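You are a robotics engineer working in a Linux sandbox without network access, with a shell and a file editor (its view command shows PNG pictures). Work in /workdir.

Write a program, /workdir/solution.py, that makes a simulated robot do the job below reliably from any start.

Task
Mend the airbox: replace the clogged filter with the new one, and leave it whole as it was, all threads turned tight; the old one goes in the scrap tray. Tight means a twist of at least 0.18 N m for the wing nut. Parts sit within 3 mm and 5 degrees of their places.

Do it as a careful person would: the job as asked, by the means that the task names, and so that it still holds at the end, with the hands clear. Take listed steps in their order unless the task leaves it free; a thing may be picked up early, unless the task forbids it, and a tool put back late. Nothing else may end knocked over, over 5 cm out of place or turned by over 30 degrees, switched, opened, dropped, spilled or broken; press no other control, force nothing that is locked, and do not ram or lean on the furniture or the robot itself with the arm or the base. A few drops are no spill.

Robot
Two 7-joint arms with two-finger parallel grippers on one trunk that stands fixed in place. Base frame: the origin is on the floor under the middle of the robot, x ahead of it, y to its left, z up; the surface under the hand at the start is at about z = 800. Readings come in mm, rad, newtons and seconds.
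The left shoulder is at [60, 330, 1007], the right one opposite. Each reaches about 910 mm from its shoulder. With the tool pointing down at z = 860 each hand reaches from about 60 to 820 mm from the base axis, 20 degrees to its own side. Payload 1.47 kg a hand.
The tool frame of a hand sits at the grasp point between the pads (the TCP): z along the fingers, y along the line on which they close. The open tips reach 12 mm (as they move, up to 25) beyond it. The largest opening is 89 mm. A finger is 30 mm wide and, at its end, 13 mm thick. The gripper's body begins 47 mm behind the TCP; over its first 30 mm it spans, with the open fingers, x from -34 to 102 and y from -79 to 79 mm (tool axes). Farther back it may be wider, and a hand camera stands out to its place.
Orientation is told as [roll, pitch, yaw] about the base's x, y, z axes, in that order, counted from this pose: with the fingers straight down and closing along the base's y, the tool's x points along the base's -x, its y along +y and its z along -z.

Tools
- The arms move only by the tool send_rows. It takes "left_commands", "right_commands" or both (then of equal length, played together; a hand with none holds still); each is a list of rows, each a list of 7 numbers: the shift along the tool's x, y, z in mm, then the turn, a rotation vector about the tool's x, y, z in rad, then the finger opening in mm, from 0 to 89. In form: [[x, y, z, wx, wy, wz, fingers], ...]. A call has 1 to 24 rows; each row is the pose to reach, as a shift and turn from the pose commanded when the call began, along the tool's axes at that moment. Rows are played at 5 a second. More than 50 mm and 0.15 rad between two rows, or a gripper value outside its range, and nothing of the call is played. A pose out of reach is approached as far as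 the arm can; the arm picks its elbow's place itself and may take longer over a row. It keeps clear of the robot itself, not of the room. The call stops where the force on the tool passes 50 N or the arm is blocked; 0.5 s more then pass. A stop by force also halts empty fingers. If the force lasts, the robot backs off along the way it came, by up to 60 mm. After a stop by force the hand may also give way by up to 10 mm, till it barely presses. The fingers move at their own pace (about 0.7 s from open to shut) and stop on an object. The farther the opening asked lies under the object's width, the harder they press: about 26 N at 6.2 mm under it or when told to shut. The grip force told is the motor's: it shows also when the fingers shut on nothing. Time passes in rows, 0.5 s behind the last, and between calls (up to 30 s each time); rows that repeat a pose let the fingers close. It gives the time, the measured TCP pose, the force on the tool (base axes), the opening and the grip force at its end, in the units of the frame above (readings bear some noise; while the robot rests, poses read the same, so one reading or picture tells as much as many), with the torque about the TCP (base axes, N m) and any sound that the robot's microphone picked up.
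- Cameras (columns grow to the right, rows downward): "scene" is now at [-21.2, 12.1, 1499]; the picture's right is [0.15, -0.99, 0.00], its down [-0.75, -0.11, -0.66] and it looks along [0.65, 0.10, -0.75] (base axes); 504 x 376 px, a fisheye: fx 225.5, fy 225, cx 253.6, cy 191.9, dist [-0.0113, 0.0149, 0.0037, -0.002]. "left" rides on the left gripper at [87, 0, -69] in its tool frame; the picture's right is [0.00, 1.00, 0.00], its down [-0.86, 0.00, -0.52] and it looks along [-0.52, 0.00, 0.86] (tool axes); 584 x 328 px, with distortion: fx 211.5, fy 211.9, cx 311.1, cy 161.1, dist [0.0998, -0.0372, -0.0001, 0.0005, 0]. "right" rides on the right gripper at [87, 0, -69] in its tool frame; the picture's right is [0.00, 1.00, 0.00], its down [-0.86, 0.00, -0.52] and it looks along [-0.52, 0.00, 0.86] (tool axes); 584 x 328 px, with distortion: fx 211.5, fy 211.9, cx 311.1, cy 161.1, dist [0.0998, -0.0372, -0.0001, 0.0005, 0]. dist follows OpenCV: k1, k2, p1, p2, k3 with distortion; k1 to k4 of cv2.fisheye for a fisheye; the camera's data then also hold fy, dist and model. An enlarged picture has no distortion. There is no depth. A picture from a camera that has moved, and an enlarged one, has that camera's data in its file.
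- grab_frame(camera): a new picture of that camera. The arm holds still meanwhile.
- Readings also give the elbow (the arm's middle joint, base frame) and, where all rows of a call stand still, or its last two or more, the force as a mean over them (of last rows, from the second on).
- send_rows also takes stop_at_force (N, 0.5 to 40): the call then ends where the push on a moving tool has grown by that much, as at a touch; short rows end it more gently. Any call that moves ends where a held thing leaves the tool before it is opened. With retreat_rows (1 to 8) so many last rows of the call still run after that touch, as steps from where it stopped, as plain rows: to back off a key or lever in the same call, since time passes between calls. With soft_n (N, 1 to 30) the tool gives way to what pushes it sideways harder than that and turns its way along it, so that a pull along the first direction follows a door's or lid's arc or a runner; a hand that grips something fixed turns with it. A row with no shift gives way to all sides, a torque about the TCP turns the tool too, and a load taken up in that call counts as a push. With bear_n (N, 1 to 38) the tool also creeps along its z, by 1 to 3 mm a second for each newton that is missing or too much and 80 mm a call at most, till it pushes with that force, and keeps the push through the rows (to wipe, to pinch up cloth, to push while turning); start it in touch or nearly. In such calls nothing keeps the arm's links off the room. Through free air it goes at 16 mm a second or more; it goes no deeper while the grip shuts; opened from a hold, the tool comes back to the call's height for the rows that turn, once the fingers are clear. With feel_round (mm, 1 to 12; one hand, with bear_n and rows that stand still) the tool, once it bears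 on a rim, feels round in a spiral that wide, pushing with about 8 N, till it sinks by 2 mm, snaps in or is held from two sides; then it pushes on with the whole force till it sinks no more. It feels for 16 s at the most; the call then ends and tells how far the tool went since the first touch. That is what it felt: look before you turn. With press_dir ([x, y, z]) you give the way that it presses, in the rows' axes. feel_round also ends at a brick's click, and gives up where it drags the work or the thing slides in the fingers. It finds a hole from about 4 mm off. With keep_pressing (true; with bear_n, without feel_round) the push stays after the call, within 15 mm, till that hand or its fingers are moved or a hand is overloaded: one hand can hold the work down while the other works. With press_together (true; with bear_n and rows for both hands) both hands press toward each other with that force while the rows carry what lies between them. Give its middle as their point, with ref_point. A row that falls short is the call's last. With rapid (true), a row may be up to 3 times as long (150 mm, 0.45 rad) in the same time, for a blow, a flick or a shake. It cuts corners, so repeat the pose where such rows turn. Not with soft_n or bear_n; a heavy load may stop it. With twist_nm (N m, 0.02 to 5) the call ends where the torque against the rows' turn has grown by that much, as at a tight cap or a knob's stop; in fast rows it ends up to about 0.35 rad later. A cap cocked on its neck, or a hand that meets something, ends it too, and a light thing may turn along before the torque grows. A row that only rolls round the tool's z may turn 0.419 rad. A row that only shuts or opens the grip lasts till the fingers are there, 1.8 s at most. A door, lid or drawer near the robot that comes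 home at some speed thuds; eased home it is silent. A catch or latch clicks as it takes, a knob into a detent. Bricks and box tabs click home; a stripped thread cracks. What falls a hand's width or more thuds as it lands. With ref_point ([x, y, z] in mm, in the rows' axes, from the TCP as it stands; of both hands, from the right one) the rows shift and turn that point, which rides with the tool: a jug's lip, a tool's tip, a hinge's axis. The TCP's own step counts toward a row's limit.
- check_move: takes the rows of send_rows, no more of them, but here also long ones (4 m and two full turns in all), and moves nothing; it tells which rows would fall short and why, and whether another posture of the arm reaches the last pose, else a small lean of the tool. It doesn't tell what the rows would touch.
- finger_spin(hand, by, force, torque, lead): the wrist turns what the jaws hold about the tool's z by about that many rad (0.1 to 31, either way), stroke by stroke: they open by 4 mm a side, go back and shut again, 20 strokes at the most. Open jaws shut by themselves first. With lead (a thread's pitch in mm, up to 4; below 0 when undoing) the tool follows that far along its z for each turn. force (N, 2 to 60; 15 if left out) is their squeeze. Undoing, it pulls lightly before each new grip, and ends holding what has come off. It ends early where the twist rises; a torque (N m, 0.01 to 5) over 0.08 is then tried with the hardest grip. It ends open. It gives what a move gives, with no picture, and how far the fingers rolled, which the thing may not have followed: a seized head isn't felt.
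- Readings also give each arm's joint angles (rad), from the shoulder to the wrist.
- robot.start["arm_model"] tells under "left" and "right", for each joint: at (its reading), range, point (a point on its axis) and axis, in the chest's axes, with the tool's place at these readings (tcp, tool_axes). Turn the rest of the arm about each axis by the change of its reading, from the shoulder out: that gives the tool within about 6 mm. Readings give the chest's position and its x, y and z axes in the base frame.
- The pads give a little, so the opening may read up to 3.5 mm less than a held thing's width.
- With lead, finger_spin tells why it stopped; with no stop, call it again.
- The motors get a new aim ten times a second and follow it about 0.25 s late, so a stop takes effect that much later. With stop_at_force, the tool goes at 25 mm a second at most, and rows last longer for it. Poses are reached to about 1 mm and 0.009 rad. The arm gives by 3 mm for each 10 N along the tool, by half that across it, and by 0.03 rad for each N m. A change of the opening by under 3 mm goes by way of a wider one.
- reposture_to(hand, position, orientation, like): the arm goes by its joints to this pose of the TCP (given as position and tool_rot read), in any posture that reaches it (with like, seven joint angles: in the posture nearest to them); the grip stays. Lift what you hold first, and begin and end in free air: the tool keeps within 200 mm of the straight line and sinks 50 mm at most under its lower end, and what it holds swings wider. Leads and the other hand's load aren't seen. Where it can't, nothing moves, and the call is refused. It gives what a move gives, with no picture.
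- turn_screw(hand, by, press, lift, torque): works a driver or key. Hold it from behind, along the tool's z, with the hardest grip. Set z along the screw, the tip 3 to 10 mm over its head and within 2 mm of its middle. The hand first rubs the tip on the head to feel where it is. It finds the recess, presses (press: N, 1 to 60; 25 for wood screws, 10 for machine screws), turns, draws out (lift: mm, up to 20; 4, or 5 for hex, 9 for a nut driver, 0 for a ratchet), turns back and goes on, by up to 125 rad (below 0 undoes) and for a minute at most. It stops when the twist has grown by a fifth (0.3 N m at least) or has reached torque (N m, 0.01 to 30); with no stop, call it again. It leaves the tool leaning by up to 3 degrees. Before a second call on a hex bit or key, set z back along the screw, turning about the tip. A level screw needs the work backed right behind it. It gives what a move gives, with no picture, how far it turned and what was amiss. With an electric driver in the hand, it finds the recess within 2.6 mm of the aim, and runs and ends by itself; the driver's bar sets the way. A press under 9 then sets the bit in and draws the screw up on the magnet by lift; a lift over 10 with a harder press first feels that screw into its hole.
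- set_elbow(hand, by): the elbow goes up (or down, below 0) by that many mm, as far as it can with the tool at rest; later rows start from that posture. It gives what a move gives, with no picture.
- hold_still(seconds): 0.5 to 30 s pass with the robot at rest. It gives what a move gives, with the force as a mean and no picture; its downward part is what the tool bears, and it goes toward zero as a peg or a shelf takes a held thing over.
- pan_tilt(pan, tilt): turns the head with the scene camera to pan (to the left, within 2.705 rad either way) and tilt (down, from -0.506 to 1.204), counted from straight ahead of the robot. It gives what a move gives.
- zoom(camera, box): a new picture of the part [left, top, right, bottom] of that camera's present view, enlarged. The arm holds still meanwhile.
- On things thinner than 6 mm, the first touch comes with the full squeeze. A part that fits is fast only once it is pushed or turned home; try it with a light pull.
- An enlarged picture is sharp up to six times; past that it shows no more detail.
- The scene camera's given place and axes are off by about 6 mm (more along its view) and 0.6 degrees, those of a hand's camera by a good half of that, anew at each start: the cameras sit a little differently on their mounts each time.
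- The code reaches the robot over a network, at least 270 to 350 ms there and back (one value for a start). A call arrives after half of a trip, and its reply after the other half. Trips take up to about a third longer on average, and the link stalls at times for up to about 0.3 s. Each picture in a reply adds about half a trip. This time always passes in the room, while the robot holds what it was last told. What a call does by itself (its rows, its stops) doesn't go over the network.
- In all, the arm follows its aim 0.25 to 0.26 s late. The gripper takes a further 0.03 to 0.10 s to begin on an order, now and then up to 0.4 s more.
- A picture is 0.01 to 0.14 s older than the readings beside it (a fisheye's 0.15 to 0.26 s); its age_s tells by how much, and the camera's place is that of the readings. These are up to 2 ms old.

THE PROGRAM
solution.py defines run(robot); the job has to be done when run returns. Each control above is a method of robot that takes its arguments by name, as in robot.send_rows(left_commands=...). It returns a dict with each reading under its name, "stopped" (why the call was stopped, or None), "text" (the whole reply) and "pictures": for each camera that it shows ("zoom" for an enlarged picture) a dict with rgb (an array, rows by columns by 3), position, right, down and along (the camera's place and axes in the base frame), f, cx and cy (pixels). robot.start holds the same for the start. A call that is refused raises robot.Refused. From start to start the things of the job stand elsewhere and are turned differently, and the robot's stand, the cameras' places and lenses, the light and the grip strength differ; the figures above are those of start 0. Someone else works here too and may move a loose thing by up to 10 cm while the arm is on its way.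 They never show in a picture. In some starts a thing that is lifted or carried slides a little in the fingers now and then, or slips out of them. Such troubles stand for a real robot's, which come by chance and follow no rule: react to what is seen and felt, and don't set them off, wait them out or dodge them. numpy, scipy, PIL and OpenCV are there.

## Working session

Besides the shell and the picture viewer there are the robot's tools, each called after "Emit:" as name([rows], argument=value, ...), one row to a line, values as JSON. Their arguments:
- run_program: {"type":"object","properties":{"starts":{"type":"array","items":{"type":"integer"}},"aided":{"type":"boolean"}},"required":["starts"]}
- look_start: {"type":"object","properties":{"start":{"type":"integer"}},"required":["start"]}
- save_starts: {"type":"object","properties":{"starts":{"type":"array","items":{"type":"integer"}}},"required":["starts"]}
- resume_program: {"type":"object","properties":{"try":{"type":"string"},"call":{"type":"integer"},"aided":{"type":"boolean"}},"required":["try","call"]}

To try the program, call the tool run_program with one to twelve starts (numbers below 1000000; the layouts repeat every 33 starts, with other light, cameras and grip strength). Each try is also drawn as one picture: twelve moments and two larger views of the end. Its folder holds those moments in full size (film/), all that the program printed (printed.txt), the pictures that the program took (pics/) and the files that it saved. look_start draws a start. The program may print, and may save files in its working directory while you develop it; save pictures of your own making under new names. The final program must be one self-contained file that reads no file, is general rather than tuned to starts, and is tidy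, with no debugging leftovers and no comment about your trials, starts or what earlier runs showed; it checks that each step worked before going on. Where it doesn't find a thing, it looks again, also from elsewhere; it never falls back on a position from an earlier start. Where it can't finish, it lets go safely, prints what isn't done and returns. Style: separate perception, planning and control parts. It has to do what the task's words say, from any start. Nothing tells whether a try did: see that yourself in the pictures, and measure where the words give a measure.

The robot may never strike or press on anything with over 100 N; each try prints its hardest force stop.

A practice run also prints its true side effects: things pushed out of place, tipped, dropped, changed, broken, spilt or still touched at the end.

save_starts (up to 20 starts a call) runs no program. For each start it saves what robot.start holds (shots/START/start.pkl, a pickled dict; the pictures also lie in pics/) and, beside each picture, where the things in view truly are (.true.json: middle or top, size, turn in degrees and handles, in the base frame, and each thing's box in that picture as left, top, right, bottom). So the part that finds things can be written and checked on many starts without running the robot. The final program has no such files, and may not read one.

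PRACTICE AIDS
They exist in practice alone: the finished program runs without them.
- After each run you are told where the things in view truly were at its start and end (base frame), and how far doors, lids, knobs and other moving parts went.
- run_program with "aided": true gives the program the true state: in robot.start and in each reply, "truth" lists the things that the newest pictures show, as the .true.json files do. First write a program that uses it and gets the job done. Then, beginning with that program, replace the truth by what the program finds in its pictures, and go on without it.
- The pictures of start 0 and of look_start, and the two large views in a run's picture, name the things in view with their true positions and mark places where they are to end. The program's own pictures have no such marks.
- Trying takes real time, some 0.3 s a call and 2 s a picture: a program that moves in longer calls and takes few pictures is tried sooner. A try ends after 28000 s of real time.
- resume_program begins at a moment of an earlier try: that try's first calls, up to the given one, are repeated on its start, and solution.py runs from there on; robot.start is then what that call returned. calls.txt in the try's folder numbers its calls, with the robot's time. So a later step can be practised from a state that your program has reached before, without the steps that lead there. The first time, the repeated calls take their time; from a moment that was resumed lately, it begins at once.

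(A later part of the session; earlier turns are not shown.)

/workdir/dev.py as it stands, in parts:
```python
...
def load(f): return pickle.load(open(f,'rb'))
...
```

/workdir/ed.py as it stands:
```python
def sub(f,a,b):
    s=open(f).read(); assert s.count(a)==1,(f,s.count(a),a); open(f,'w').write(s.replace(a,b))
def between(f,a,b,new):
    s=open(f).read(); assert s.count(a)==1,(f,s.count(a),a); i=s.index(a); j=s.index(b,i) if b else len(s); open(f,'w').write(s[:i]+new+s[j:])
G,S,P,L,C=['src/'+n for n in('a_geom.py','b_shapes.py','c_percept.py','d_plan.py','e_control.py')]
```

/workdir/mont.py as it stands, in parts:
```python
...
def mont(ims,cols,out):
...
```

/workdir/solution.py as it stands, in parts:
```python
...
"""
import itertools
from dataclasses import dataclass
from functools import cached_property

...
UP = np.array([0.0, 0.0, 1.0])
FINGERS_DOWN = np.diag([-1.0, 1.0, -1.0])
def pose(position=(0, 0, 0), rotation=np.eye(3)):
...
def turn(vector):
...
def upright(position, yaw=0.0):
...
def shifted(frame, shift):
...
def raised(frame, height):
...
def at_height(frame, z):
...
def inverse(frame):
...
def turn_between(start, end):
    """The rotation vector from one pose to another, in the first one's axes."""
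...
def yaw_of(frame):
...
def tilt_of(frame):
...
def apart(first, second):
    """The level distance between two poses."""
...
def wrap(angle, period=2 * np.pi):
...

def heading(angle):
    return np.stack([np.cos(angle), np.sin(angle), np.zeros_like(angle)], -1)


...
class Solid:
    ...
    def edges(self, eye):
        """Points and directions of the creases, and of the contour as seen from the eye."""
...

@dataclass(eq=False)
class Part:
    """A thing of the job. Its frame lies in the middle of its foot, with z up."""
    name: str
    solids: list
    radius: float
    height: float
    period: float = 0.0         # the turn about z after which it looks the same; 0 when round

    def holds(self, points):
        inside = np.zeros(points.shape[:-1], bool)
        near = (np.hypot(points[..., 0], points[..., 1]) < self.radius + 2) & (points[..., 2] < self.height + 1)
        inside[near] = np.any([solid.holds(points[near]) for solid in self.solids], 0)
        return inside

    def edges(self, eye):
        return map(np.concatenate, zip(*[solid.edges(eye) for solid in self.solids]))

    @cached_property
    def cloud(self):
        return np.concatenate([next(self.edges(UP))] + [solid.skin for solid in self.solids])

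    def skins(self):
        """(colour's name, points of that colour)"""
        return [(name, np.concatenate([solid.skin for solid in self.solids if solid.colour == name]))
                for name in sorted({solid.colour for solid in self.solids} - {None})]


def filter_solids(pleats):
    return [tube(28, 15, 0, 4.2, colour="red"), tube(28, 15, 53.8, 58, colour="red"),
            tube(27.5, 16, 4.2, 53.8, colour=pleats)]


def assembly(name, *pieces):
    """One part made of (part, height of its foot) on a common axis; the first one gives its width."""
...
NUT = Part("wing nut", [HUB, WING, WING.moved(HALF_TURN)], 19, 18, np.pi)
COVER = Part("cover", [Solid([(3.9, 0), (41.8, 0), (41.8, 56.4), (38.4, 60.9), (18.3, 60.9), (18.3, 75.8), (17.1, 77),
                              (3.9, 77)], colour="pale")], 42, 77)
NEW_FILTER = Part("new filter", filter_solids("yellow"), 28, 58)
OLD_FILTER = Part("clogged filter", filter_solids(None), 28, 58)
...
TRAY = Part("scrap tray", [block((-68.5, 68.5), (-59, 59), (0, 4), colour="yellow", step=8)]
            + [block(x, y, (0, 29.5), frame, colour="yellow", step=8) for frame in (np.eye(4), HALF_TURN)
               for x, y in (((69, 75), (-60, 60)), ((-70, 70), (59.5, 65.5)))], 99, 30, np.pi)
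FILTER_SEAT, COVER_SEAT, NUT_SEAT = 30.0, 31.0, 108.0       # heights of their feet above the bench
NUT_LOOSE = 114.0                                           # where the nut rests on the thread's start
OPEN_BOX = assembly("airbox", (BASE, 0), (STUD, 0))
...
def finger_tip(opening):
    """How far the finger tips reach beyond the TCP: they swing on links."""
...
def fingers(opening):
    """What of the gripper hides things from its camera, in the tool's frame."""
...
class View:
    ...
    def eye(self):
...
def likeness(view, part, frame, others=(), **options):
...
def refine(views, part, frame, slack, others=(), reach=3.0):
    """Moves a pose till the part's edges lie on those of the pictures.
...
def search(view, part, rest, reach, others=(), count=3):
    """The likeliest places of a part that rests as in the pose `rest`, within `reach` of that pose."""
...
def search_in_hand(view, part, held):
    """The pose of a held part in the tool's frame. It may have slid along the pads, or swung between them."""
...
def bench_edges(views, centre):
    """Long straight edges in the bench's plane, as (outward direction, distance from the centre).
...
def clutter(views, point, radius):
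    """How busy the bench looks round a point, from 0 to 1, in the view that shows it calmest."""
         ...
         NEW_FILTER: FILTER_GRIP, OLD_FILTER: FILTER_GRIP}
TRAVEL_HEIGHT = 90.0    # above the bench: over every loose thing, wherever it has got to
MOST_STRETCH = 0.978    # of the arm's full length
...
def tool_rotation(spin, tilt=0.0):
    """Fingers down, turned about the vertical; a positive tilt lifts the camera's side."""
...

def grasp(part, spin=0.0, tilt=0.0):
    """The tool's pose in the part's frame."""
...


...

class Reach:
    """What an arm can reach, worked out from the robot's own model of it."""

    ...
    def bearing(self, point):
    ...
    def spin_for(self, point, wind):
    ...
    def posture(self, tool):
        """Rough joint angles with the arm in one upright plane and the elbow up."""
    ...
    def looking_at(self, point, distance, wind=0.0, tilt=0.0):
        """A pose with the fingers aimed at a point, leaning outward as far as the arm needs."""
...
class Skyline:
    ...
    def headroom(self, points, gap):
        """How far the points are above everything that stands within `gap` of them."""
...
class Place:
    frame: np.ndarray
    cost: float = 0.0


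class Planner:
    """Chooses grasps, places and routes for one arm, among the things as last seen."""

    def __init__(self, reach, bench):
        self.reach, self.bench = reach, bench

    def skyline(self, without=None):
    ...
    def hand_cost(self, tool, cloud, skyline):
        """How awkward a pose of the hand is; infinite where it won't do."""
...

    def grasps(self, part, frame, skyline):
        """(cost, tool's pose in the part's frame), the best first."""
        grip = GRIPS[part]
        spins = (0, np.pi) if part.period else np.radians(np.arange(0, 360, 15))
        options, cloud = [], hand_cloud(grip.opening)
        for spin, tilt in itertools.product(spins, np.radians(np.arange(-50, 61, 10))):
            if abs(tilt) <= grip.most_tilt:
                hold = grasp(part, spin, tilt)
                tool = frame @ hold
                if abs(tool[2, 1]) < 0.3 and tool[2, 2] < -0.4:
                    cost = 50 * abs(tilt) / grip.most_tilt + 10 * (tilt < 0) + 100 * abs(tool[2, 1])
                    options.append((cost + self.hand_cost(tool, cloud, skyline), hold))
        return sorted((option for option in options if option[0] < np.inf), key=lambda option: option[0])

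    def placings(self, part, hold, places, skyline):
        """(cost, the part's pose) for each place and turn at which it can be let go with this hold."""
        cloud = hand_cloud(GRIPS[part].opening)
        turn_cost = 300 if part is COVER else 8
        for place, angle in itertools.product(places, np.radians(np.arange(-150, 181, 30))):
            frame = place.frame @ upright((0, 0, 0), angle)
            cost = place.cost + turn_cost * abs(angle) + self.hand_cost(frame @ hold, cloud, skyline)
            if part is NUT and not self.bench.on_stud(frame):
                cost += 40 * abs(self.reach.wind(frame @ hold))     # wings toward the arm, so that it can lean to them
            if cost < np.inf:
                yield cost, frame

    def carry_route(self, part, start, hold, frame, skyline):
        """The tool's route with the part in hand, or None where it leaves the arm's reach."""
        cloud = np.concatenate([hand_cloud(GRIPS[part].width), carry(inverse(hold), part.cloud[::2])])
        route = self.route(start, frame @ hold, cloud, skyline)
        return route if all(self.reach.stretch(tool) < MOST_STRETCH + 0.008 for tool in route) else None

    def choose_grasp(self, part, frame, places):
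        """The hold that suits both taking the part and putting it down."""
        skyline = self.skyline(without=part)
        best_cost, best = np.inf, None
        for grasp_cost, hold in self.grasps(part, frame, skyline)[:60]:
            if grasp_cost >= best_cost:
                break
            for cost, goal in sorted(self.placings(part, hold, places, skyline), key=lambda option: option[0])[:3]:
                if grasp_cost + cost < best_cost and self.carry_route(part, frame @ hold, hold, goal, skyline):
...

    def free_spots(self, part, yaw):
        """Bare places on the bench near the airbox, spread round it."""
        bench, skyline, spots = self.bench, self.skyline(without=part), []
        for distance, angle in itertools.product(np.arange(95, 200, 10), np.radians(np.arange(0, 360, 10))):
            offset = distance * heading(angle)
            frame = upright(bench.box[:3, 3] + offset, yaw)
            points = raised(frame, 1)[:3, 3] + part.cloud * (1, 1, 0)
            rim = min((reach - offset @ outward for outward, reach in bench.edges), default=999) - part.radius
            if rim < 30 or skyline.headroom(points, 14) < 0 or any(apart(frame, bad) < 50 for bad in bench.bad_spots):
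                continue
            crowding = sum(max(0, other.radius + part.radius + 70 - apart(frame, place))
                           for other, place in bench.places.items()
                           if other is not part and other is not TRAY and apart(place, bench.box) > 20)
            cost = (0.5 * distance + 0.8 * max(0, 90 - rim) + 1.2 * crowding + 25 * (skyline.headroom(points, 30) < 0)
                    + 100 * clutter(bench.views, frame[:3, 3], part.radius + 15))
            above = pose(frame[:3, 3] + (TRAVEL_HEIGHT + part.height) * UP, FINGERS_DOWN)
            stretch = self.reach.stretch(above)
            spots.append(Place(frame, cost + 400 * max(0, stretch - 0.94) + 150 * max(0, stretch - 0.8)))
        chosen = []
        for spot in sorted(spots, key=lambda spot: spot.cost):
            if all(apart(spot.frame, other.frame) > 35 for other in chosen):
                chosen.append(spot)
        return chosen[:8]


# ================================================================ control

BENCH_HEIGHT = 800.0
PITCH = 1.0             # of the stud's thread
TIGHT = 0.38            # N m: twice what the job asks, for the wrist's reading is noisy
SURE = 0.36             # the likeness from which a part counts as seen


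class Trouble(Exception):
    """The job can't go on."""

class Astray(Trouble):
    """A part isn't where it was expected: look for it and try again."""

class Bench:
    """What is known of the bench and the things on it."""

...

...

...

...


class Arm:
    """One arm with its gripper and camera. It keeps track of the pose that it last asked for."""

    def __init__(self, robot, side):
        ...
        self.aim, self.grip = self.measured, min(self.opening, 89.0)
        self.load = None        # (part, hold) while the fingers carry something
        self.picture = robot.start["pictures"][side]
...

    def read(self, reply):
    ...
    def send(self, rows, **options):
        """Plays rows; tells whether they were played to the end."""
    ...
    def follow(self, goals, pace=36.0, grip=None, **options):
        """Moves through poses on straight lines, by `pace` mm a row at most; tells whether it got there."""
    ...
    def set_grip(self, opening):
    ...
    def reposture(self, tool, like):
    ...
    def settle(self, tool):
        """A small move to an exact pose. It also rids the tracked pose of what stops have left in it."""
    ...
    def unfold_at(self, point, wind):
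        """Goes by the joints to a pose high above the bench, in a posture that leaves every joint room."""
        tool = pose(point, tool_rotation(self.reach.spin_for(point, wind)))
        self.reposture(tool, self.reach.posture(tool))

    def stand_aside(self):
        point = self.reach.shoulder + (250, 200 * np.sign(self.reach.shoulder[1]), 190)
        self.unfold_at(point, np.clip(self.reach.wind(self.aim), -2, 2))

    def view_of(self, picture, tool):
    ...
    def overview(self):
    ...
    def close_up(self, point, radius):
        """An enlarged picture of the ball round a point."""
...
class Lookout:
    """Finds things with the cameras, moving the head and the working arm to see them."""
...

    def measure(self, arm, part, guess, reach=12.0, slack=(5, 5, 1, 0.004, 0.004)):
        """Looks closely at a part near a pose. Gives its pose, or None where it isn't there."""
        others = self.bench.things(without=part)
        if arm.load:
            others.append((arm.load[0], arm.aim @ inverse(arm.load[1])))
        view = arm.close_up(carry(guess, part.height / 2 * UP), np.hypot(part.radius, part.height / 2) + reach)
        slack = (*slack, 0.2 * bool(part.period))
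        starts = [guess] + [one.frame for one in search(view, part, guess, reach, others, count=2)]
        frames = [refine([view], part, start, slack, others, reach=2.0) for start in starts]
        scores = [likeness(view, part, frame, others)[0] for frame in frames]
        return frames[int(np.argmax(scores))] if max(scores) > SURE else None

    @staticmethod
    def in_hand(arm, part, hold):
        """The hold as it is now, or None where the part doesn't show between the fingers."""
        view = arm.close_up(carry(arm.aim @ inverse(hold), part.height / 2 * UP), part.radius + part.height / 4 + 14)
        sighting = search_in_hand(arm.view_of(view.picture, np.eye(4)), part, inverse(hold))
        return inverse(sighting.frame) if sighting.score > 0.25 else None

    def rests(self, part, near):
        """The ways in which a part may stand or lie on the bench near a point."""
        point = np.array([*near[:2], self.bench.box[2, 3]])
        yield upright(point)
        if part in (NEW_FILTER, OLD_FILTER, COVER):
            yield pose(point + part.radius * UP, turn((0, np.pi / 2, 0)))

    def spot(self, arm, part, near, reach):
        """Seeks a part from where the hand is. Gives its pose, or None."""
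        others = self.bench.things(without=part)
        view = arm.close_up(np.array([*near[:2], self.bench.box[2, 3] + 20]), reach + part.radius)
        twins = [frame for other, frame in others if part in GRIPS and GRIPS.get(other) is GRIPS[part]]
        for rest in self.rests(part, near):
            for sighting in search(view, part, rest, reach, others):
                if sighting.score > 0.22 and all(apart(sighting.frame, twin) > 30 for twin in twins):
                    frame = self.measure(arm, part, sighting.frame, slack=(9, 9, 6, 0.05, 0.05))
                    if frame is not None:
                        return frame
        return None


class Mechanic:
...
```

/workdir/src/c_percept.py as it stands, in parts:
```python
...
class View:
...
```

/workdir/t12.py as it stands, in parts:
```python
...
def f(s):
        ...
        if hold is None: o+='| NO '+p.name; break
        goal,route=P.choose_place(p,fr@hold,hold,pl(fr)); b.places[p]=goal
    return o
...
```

Emit:
run_program(starts=[0], aided=true)

```text
start 0: the program ran to its end; ended at 51 s after 38 calls; force stops 0; side effects: none; picture: runs/023_start0/film.png
truly, at the start (base frame, mm): new filter middle [788.0, 101.0, 829.0], turned -101.0 degrees; grey airbox cover middle [651.0, 127.0, 870.0], turned -135.0 degrees; wing nut middle [651.0, 127.0, 917.0], turned -135.0 degrees; scrap tray top [528.0, -10.0, 804.0], turned -137.0 degrees; scrap tray middle [528.0, -10.0, 815.0], turned -137.0 degrees
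truly, at the end (base frame, mm): new filter middle [788.0, 101.0, 829.0], turned -101.0 degrees; grey airbox cover middle [651.0, 127.0, 870.0], turned -135.0 degrees; wing nut middle [651.0, 127.0, 917.0], turned -135.0 degrees; scrap tray top [528.0, -10.0, 804.0], turned -137.0 degrees; scrap tray middle [528.0, -10.0, 815.0], turned -137.0 degrees
True
True
True
True
True
```

```bash
cd /workdir && cat > t10.py <<'E'
from dev import *
ims=[]
for name,o,T,z in load('runs/023_start0/hand.pkl')+load('runs/022_start0/hand.pkl'):
    v=View(z); im=z['rgb'][:,:,::-1].copy()
    for u in v.project(carry(T,hand_cloud(o))): cv2.circle(im,(int(u[0]),int(u[1])),1,(0,255,0),-1)
    cv2.putText(im,f'{name} {o}',(5,18),0,0.6,(0,255,0),1); ims.append(im)
mont(ims,4,'v/a.png')
E
python3 t10.py
```

```text
(no output)
```

View /workdir/v/a.png

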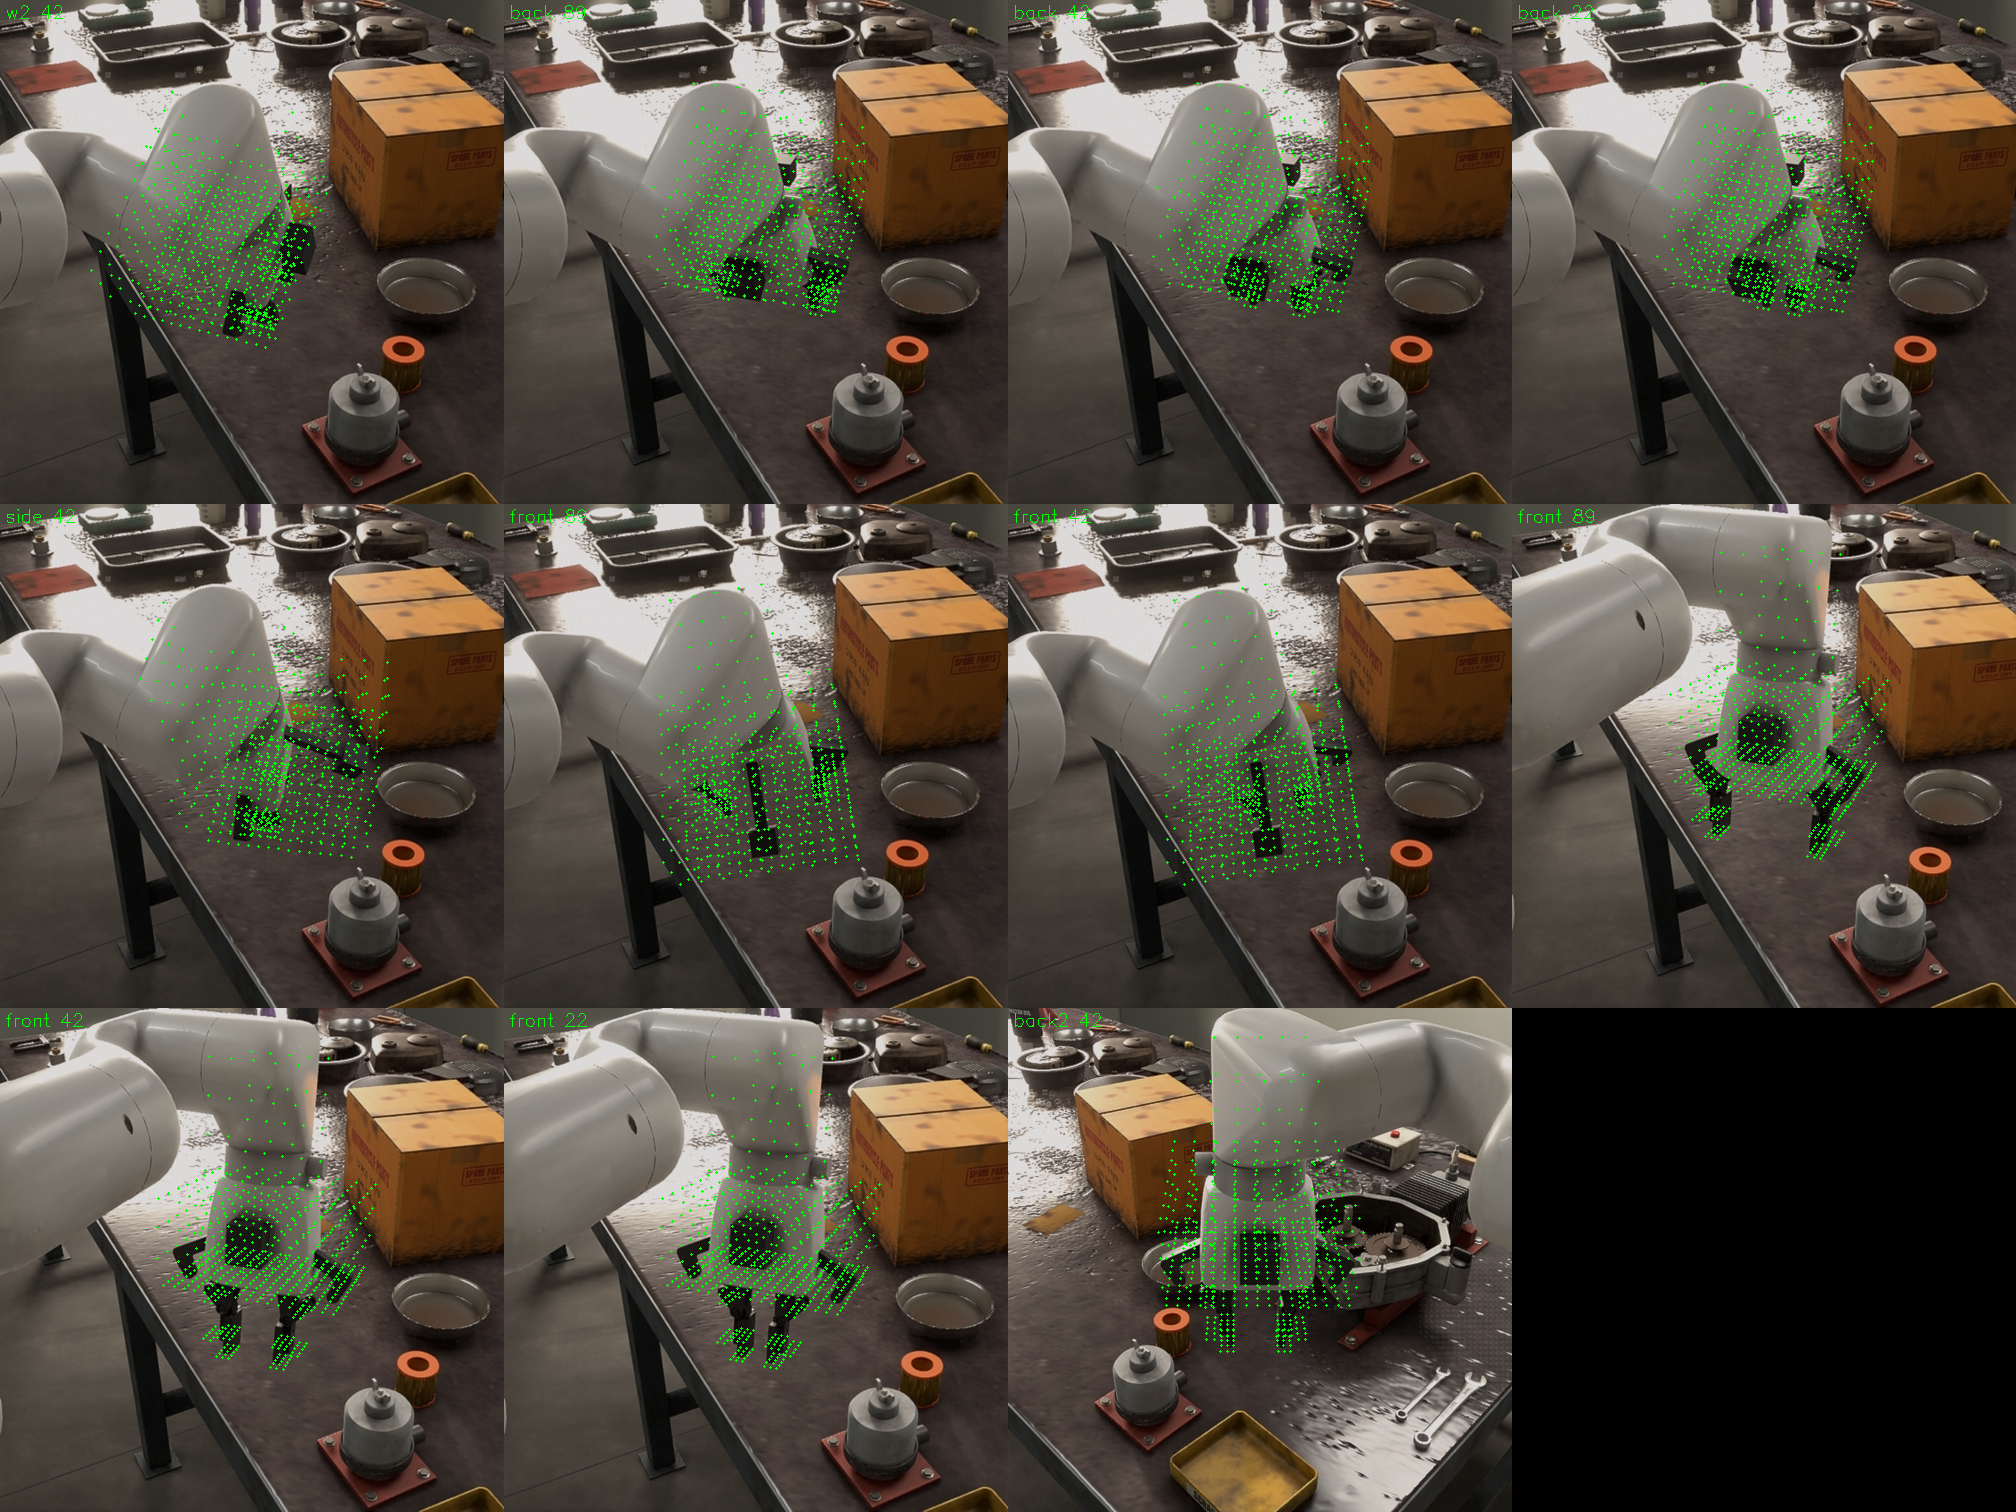

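```bash
cd /workdir && cp -r src src_v1 && python3 - <<'E'
from ed import *
between(L,'@dataclass\nclass Grip:','TRAVEL_HEIGHT =','''@dataclass
class Grip:
    """A way of holding a part."""
    width: float            # of the part between the pads
    opening: float          # of the fingers as they come
    floor: float            # how far above the part's foot the finger tips end
    most_tilt: float        # of the tool against the part's axis
    most_offset: float      # of the part's axis from the middle of the pads, when the tool is tilted
    spins: tuple = tuple(np.radians(np.arange(0, 360, 15)))
    cost: float = 0.0


BY_HUB = Grip(15, 42, 2, 0.53, 11, (0, np.pi))
BY_WING_TIPS = Grip(36.6, 52, 3, 0.71, 9, (-np.pi / 2, np.pi / 2), cost=70)
BY_BOSS = Grip(36.6, 62, 63, 0.9, 9)
BY_TOP_END = Grip(56, 82, 33, 1.05, 6)
GRIPS = {NUT: [BY_HUB, BY_WING_TIPS], COVER: [BY_BOSS], NEW_FILTER: [BY_TOP_END], OLD_FILTER: [BY_TOP_END]}


@dataclass
class Hold:
    part: Part
    grip: Grip
    tool: np.ndarray        # the tool's pose in the part's frame

    def tool_at(self, frame):
        return frame @ self.tool

    def part_at(self, tool):
        return tool @ inverse(self.tool)


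''')
between(L,'def grasp(part','class Reach:','''def grasp(part, grip, spin=0.0, tilt=0.0):
    rotation, tip = tool_rotation(spin, tilt), finger_tip(grip.width)
    offset = np.clip(-24 * tilt, -grip.most_offset, grip.most_offset)
    tool = pose(-rotation @ (offset, 0, tip - min(10, (part.height - grip.floor) / 2)), rotation)
    return Hold(part, grip, raised(tool, grip.floor - carry(tool, [(-15, 0, tip), (15, 0, tip)])[:, 2].min()))


def hand_cloud(opening):
    """Points on the fingers, knuckles, body, camera and wrist, in the tool's frame."""
    tip, side = finger_tip(opening), opening / 2
    grids = [((-15, -7, 0, 7, 15), (side, side + 6, side + 12), (tip, tip - 20)),
             ((-16, -8, 0, 8, 16), (side + 18, side + 25), (tip - 16, -30)),
             (np.linspace(-20, 20, 5), (60, 70, 80), (-47, -65, -85)),
             (np.linspace(-35, 35, 8), np.linspace(0, 54, 7), (-47,)),
             (np.linspace(-42, 42, 6), np.linspace(0, 54, 4), (-65, -85, -105, -130)),
             (np.linspace(44, 104, 7), (0, 10, 20), (-47, -75, -105)),
             ((-52, 52), (0, 18, 36), (-160, -190, -220, -250))]
    half = np.array([point for grid in grids for point in itertools.product(*grid)])
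    return np.concatenate([half, half * (1, -1, 1)])


''')
between(L,'    def grasps(self','    def free_spots','''    def grasps(self, part, frame, skyline):
        """(cost, hold) for each way of gripping the part where it is, the best first."""
        options = []
        for grip in GRIPS[part]:
            cloud = hand_cloud(grip.opening)
            for spin, tilt in itertools.product(grip.spins, np.radians(np.arange(-50, 61, 10))):
                hold = grasp(part, grip, spin, tilt)
                tool = hold.tool_at(frame)
                if abs(tilt) <= grip.most_tilt and abs(tool[2, 1]) < 0.3 and tool[2, 2] < -0.4:
                    cost = grip.cost + 50 * abs(tilt) / grip.most_tilt + 10 * (tilt < 0) + 100 * abs(tool[2, 1])
                    options.append((cost + self.hand_cost(tool, cloud, skyline), hold))
        return cheapest_first(options)

    def placings(self, hold, places, skyline):
        """(cost, the part's pose) for each place and turn at which it can be let go, the best first."""
        options, cloud = [], hand_cloud(hold.grip.opening)
        for place, angle in itertools.product(places, np.radians(np.arange(-150, 181, 30))):
            frame = place.frame @ upright((0, 0, 0), angle)
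            cost = place.cost + place.turn_cost * abs(wrap(angle, hold.part.period or 2 * np.pi))
            options.append((cost + self.hand_cost(hold.tool_at(frame), cloud, skyline), frame))
        return cheapest_first(options)

    def carry_route(self, start, hold, goal, skyline):
        """The tool's route with the part in hand, or None where it leaves the arm's reach."""
        cloud = np.concatenate([hand_cloud(hold.grip.width), carry(inverse(hold.tool), hold.part.cloud[::2])])
        route = self.route(start, hold.tool_at(goal), cloud, skyline)
        return route if all(self.reach.stretch(tool) < MOST_STRETCH + 0.008 for tool in route) else None

    def choose_grasp(self, part, frame, places):
        """The hold that suits both taking the part and putting it down, or None."""
        skyline = self.skyline(without=part)
        best_cost, best = np.inf, None
        for grasp_cost, hold in self.grasps(part, frame, skyline)[:60]:
            if grasp_cost + min((place.cost for place in places), default=np.inf) >= best_cost:
                break
            for cost, goal in self.placings(hold, places, skyline)[:3]:
                if grasp_cost + cost < best_cost and self.carry_route(hold.tool_at(frame), hold, goal, skyline):
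                    best_cost, best = grasp_cost + cost, hold
        return best

    def choose_place(self, tool, hold, places):
        """The part's pose at the best of the places, and the route to above it."""
        skyline = self.skyline(without=hold.part)
        for _, goal in self.placings(hold, places, skyline):
            route = self.carry_route(tool, hold, goal, skyline)
            if route:
                return goal, route
        return None, None

''')
sub(L,'''    cost: float = 0.0


class Planner:''','''    cost: float = 0.0
    turn_cost: float = 8.0      # for each rad by which the part is turned from that pose


def cheapest_first(options):
    return sorted((option for option in options if option[0] < np.inf), key=lambda option: option[0])


class Planner:''')
between(L,'    def free_spots',None,'''    def free_spots(self, part, yaw):
        """Bare places on the bench near the airbox, spread round it."""
        bench, skyline, spots = self.bench, self.skyline(without=part), []
        for distance, angle in itertools.product(np.arange(95, 200, 10), np.radians(np.arange(0, 360, 10))):
            offset = distance * heading(angle)
            point = bench.box[:3, 3] + offset
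            # With its wings toward the shoulder, the nut can be taken with the hand leaning outward.
            frame = upright(point, self.reach.bearing(point) if part is NUT else yaw)
            points = carry(raised(frame, 1), part.cloud * (1, 1, 0))
            rim = min(reach - offset @ outward for outward, reach in bench.edges) - part.radius
            if rim < 30 or skyline.headroom(points, 14) < 0 or any(apart(frame, bad) < 50 for bad in bench.bad_spots):
                continue
            crowding = sum(max(0, other.radius + part.radius + 70 - apart(frame, place))
                           for other, place in bench.places.items()
                           if other is not part and other is not TRAY and not bench.on_stud(place))
            stretch = self.reach.stretch(pose(point + (TRAVEL_HEIGHT + part.height) * UP, FINGERS_DOWN))
            cost = (0.5 * distance + 0.8 * max(0, 90 - rim) + 1.2 * crowding + 25 * (skyline.headroom(points, 30) < 0)
                    + 100 * clutter(bench.views, point, part.radius + 15)
                    + 400 * max(0, stretch - 0.94) + 150 * max(0, stretch - 0.8))
            spots.append((cost, Place(frame, cost, 40 if part is NUT else 300)))
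        chosen = []
        for _, spot in cheapest_first(spots):
            if all(apart(spot.frame, other.frame) > 35 for other in chosen):
                chosen.append(spot)
        return chosen[:8]


''')
between(C,'class Bench:','class Arm:','''class OutOfReach(Trouble):
    """The working arm has no way to take a part where it has to go."""


class Stuck(Trouble):
    """A part doesn't come off the stud."""


class Bench:
    """What is known of the bench and the things on it."""

    def __init__(self):
        self.box = None
        self.places = {}
        self.edges, self.views, self.bad_spots = [], [], []

    @property
    def height(self):
        return self.box[2, 3]

    def things(self, without=None):
        return [(OPEN_BOX, self.box)] + [(part, frame) for part, frame in self.places.items() if part is not without]

    def seat(self, height, yaw=0.0):
        return upright(self.box[:3, 3] + height * UP, yaw)

    def on_stud(self, frame):
        return np.linalg.norm(carry(inverse(frame), self.box[:3, 3] + 90 * UP)[:2]) < 14 and tilt_of(frame) < 0.6

    def airbox(self):
        """The airbox's shape with what sits in it now."""
        for part in (COVER, NEW_FILTER, OLD_FILTER):
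            if part in self.places and self.on_stud(self.places[part]):
                return assembly("airbox", (OPEN_BOX, 0), (part, SEATS[part]))
        return OPEN_BOX

    def in_tray(self, part, frame):
        x, y, z = carry(inverse(self.places[TRAY]), carry(frame, part.height / 2 * UP))
        return abs(x) < 55 and abs(y) < 45 and z < 9 + part.height / 2

    def at_rest(self, frame):
        """A measured pose, made exactly upright and put on the bench where it nearly is so."""
        if tilt_of(frame) < 0.07:
            frame = upright(frame[:3, 3], yaw_of(frame))
            if frame[2, 3] < self.height + 3:
                return at_height(frame, self.height)
        return frame


''')
sub(C,'''SURE = 0.36             # the likeness from which a part counts as seen
''','''SURE = 0.36             # the likeness from which a part counts as seen
SEATS = {OLD_FILTER: FILTER_SEAT, NEW_FILTER: FILTER_SEAT, COVER: COVER_SEAT, NUT: NUT_LOOSE}
FIRST_TOUCH = {NEW_FILTER: 42.0, COVER: 65.0, NUT: 122.0}   # a part's height where it may miss and meet something
THREADED = {NEW_FILTER: 33.0, COVER: 54.0, NUT: 116.5}      # and the height that it gets to only on the stud
''')
sub(C,"self.load = None        # (part, hold) while the fingers carry something","self.hold = None        # of the part that the fingers carry")
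sub(C,'''        self.reposture(tool, self.reach.posture(tool))
''','''        try:
            self.reposture(tool, self.reach.posture(tool))
        except self.robot.Refused:
            self.follow([at_height(self.aim, max(point[2], self.aim[2, 3]))])
            self.follow(self.reach.between(self.aim, tool, 12))
''')
between(C,'    def measure(self',None,open('/dev/stdin').read() if 0 else '''    def measure(self, arm, part, guess, reach=12.0, slack=(5, 5, 1, 0.004, 0.004)):
        """Looks closely at a part near a pose. Gives its pose, or None where it isn't there."""
        others = self.bench.things(without=part)
        if arm.hold:
            others.append((arm.hold.part, arm.hold.part_at(arm.aim)))
        view = arm.close_up(carry(guess, part.height / 2 * UP), np.hypot(part.radius, part.height / 2) + reach)
        slack = (*slack, 0.2 * bool(part.period or tilt_of(guess) > 0.1))
        starts = [guess] + [one.frame for one in search(view, part, guess, reach, others, count=2)]
        frames = [refine([view], part, start, slack, others, reach=2.0) for start in starts]
        scores = np.array([likeness(view, part, frame, others)[0] for frame in frames])
        best = np.argmax(scores + 0.04 * (np.arange(len(scores)) == 0))
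        return frames[best] if scores[best] > SURE else None

    @staticmethod
    def in_hand(arm):
        """The hold as it is now; unchanged where the part doesn't show between the fingers."""
        hold, part = arm.hold, arm.hold.part
        view = arm.close_up(carry(hold.part_at(arm.aim), part.height / 2 * UP), part.radius + part.height / 4 + 10)
        sighting = search_in_hand(arm.view_of(view.picture, np.eye(4)), part, inverse(hold.tool))
        return Hold(part, hold.grip, inverse(sighting.frame)) if sighting.score > 0.25 else hold

    def rests(self, part, near):
        """The ways in which a part may stand or lie on the bench near a point."""
        point = np.array([*near[:2], self.bench.height])
        yield upright(point)
        if part in (NEW_FILTER, OLD_FILTER, COVER):
            yield pose(point + part.radius * UP, turn((0, np.pi / 2, 0)))

    def spot(self, arm, part, near, reach):
        """Seeks a part from where the hand is. Gives its pose, or None."""
        bench = self.bench
        if part in SEATS and np.linalg.norm((near - bench.box[:3, 3])[:2]) < 90:
            frame = self.measure(arm, part, bench.seat(SEATS[part]), slack=(3, 3, 6, 0.1, 0.1))
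            if frame is not None:
                return frame
        others = bench.things(without=part)
        view = arm.close_up(np.array([*near[:2], bench.height + 20]), reach + part.radius)
        twins = [frame for other, frame in others if {part, other} == {NEW_FILTER, OLD_FILTER}]
        for rest in self.rests(part, near):
            for sighting in search(view, part, rest, reach, others):
                if sighting.score > 0.22 and all(apart(sighting.frame, twin) > 30 for twin in twins):
                    frame = self.measure(arm, part, sighting.frame, slack=loose_slack(part))
                    if frame is not None:
                        return frame
        return None


def loose_slack(part):
    """How far a roughly known pose may be off. The tray can only stand flat on the bench."""
    return (9, 9, 0.5, 0, 0) if part is TRAY else (9, 9, 6, 0.05, 0.05)


class Mechanic:
    """Does the steps of the job with one arm at a time, and checks each by sight and feel."""

    def __init__(self, robot):
        self.arms = [Arm(robot, side) for side in ("left", "right")]
        self.bench = Bench()
        self.lookout = Lookout(robot, self.bench)
        self.arm = self.planner = None

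    # ---- getting about

    def travel(self, tool, grip):
        """Takes the empty hand over everything to above a pose."""
        arm = self.arm
        route = self.planner.route(arm.aim, tool, hand_cloud(max(grip, arm.opening)), self.planner.skyline())
        if not (arm.follow(route[:1]) and arm.follow(route, grip=grip)):
            self.unfold_toward(tool[:3, 3], arm.reach.wind(tool))
            if not arm.follow([raised(route[-1], 30), route[-1]], grip=grip):
                raise OutOfReach("the arm can't get to where it has to work")

    def unfold_toward(self, point, wind):
        reach = self.arm.reach
        start = reach.shoulder + 420 * heading(reach.bearing(point))
        self.arm.unfold_at(np.array([*start[:2], self.bench.height + 320]), wind)

    def look_from(self, point, distance, wind=0.0, tilt=0.0):
        """Aims the hand at a point; tells whether the arm could."""
        tool = self.arm.reach.looking_at(point, distance, wind, tilt)
        if tool is None:
            return False
        try:
            self.travel(tool, 89)
        except OutOfReach:
            return False
        return True

    def lower(self, tool, force=4.0, gently=10.0):
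        """Goes down to a pose, slowly over its last part. Tells whether it met something first."""
        arm = self.arm
        if arm.aim[2, 3] > tool[2, 3] + gently + 1:
            if not arm.follow([raised(tool, gently)], pace=5, stop_at_force=force + 2):
                return True
        return not arm.follow([tool], pace=2, stop_at_force=force)

    def withdraw(self):
        self.look_from(self.bench.box[:3, 3], 300, tilt=0.4)

    # ---- finding things

    def get_ready(self):
        """Finds the things and chooses the arm that reaches them best."""
        bench = self.bench
        self.lookout.find_all(self.arms)
        bench.places.update({part: bench.seat(SEATS[part]) for part in (COVER, OLD_FILTER)})

        def strain(arm):
            distances = [np.linalg.norm((frame[:3, 3] - arm.reach.shoulder)[:2])
                         for frame in (bench.box, bench.places[NEW_FILTER], bench.places[TRAY])]
            return max(np.array(distances) / (660, 830, 790))

        self.work_with(min(self.arms, key=strain))
        for part in (NEW_FILTER, TRAY):
            self.find(part)
        bench.places[NUT] = bench.seat(NUT_SEAT)

    def work_with(self, arm):
        if self.arm:
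            self.withdraw()
        self.arm, self.planner = arm, Planner(arm.reach, self.bench)
        self.idle_arm().stand_aside()
        self.unfold_toward(self.bench.box[:3, 3], np.copysign(2.2, arm.reach.wind(arm.aim)))
        self.survey()

    def idle_arm(self):
        return next(arm for arm in self.arms if arm is not self.arm)

    def survey(self):
        """Looks at the airbox from all round: that shows the camera's mount, the stud and the bench's edges."""
        arm, bench, airbox = self.arm, self.bench, self.bench.airbox()
        side = np.sign(arm.reach.wind(arm.aim))
        tools, seen, pictures = [], [], []
        for wind, distance, tilt in ((2.4, 130, 0), (2.4, 65, 0), (1.2, 65, 0), (0, 65, 0), (0, 90, 0.45),
                                     (0, 130, 0), (-1.2, 65, 0), (-2.4, 65, 0), (-2.4, 130, 0)):
            if not tools:
                distance = 130
            if not self.look_from(carry(bench.box, 110 * UP), distance, side * wind, tilt):
                continue
            pictures.append((arm.overview().picture, arm.aim))
            view = arm.close_up(carry(bench.box, 65 * UP), 75 if tools else 130)
            guess = bench.box if tools else next((one.frame for one in search(view, airbox, bench.box, 55)), bench.box)
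            frame = refine([view], airbox, nearest_turn(guess, bench.box), (8, 8, 8, 0.02, 0.02, 0.1), reach=4)
            if likeness(view, airbox, frame)[0] > SURE:
                tools.append(arm.aim)
                seen.append(inverse(view.frame) @ frame)
                mount, box = calibrate(arm.mount, tools, seen, frame, BENCH_HEIGHT)
                bench.move_box(box)
        if len(tools) < 4:
            raise Trouble("can't make out the airbox from close by")
        arm.mount = mount
        bench.views = [arm.view_of(picture, tool) for picture, tool in pictures]
        bench.edges = bench_edges(bench.views, bench.box[:3, 3])

    def find(self, part):
        """Looks for a part near where it was last known, then from other sides and farther round."""
        bench, arm = self.bench, self.arm
        centre = np.array([*bench.places[part][:2, 3], bench.height])
        around = [centre + 170 * heading(angle) for angle in np.radians(np.arange(0, 360, 60))]
        around = [point for point in around if np.linalg.norm(point - bench.box[:3, 3]) < 330]
        for near, wind in [(centre, 0), (centre, 1.9), (centre, -1.9)] + [(point, 0) for point in around]:
            if not self.look_from(near, 215, wind):
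                continue
            frame = self.lookout.spot(arm, part, near, 125)
            if frame is not None and self.look_from(carry(frame, part.height / 2 * UP), 100 + part.radius, wind / 2):
                frame = self.lookout.measure(arm, part, frame, slack=loose_slack(part))
            if frame is not None:
                bench.places[part] = bench.at_rest(frame)
                return
        raise Trouble(f"can't find the {part.name}")

    def find_loose_things(self):
        for part, frame in list(self.bench.places.items()):
            if not self.bench.on_stud(frame):
                self.find(part)

    def confirm(self, part, **options):
        """Measures a part where it should be."""
        guess = self.bench.places[part]
        frame = self.lookout.measure(self.arm, part, guess, **options)
        if frame is None:
            raise Astray(f"the {part.name} isn't where it was")
        self.bench.places[part] = nearest_turn(frame, guess) if part.period else frame
        return self.bench.places[part]

    # ---- moving things

    def bring(self, part, places, arrived):
        """Takes a part to one of the places, again and again till it is seen to have arrived."""
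        for _ in range(9):
            if arrived(self.bench.places[part]):
                return
            try:
                self.take(part, places)
                self.put(places)
                self.confirm(part, slack=(5, 5, 4, 0.05, 0.05))
            except Astray:
                self.find(part)
            except OutOfReach:
                if self.arm.hold:
                    self.put(self.parking(part))
                elif self.plan_grasp(part, places, Planner(self.idle_arm().reach, self.bench)):
                    self.work_with(self.idle_arm())
                else:
                    self.take(part, self.parking(part))
                    self.put(self.parking(part))
        raise Trouble(f"the {part.name} doesn't get to its place")

    def plan_grasp(self, part, places, planner):
        """The part's pose and the hold to take it with, or None. A lying filter can be taken by either end."""
        frame = self.bench.at_rest(self.bench.places[part])
        frames = [frame]
        if part in (NEW_FILTER, OLD_FILTER) and tilt_of(frame) > 1:
            frames = sorted([frame, frame @ pose(part.height * UP, FINGERS_DOWN)], key=tilt_of)
        for frame in frames:
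            hold = planner.choose_grasp(part, frame, places(frame))
            if hold:
                return frame, hold
        return None

    def take(self, part, places):
        """Grips a part in a way that lets it be put in one of the places."""
        arm, bench = self.arm, self.bench
        for _ in range(4):
            plan = self.plan_grasp(part, places, self.planner)
            if plan is None:
                raise OutOfReach(f"no way to take the {part.name} and put it where it belongs")
            planned, hold = plan
            bench.places[part], grip = planned, hold.grip
            self.travel(raised(hold.tool_at(planned), part.height - grip.floor + 12), grip.opening)
            arm.settle(arm.aim)
            frame = self.confirm(part)
            if apart(frame, planned) < 6 and np.linalg.norm(turn_between(frame, planned)) < 0.25:
                break
        else:
            raise Astray(f"the {part.name} doesn't stay put")
        tool = hold.tool_at(at_height(bench.at_rest(frame), planned[2, 3]))
        arm.follow([at_height(tool, arm.aim[2, 3])])
        if self.lower(tool, force=5, gently=0):
            arm.follow([raised(arm.aim, 40)])
            self.find_loose_things()
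            raise Astray(f"the fingers met something on their way to the {part.name}")
        tool = at_height(hold.tool_at(bench.at_rest(self.confirm(part, reach=6))), arm.aim[2, 3])
        if apart(tool, arm.aim) > 1.2:
            arm.follow([tool], pace=3, stop_at_force=5)
        arm.set_grip(max(grip.width - 15, 0))
        if abs(arm.opening - grip.width + 0.5) > 3.5:
            arm.set_grip(grip.opening)
            raise Astray(f"the fingers didn't close on the {part.name}")
        arm.hold = hold

    def carry_along(self, route, **options):
        """Moves with a part in hand; raises Astray where it has slipped out."""
        whole = self.arm.follow(route, **options)
        self.check_hold()
        return whole

    def check_hold(self):
        arm, hold = self.arm, self.arm.hold
        if arm.opening < hold.grip.width - 5:
            self.bench.places[hold.part], arm.hold = at_height(hold.part_at(arm.aim), self.bench.height), None
            raise Astray(f"the {hold.part.name} slipped out of the fingers")

    def release(self):
        """Opens the fingers and lifts them off the part."""
        arm, hold = self.arm, self.arm.hold
        arm.set_grip(hold.grip.opening)
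        arm.hold = None
        arm.follow([raised(arm.aim, hold.part.height - hold.grip.floor + 14)], pace=20)

    def put(self, places):
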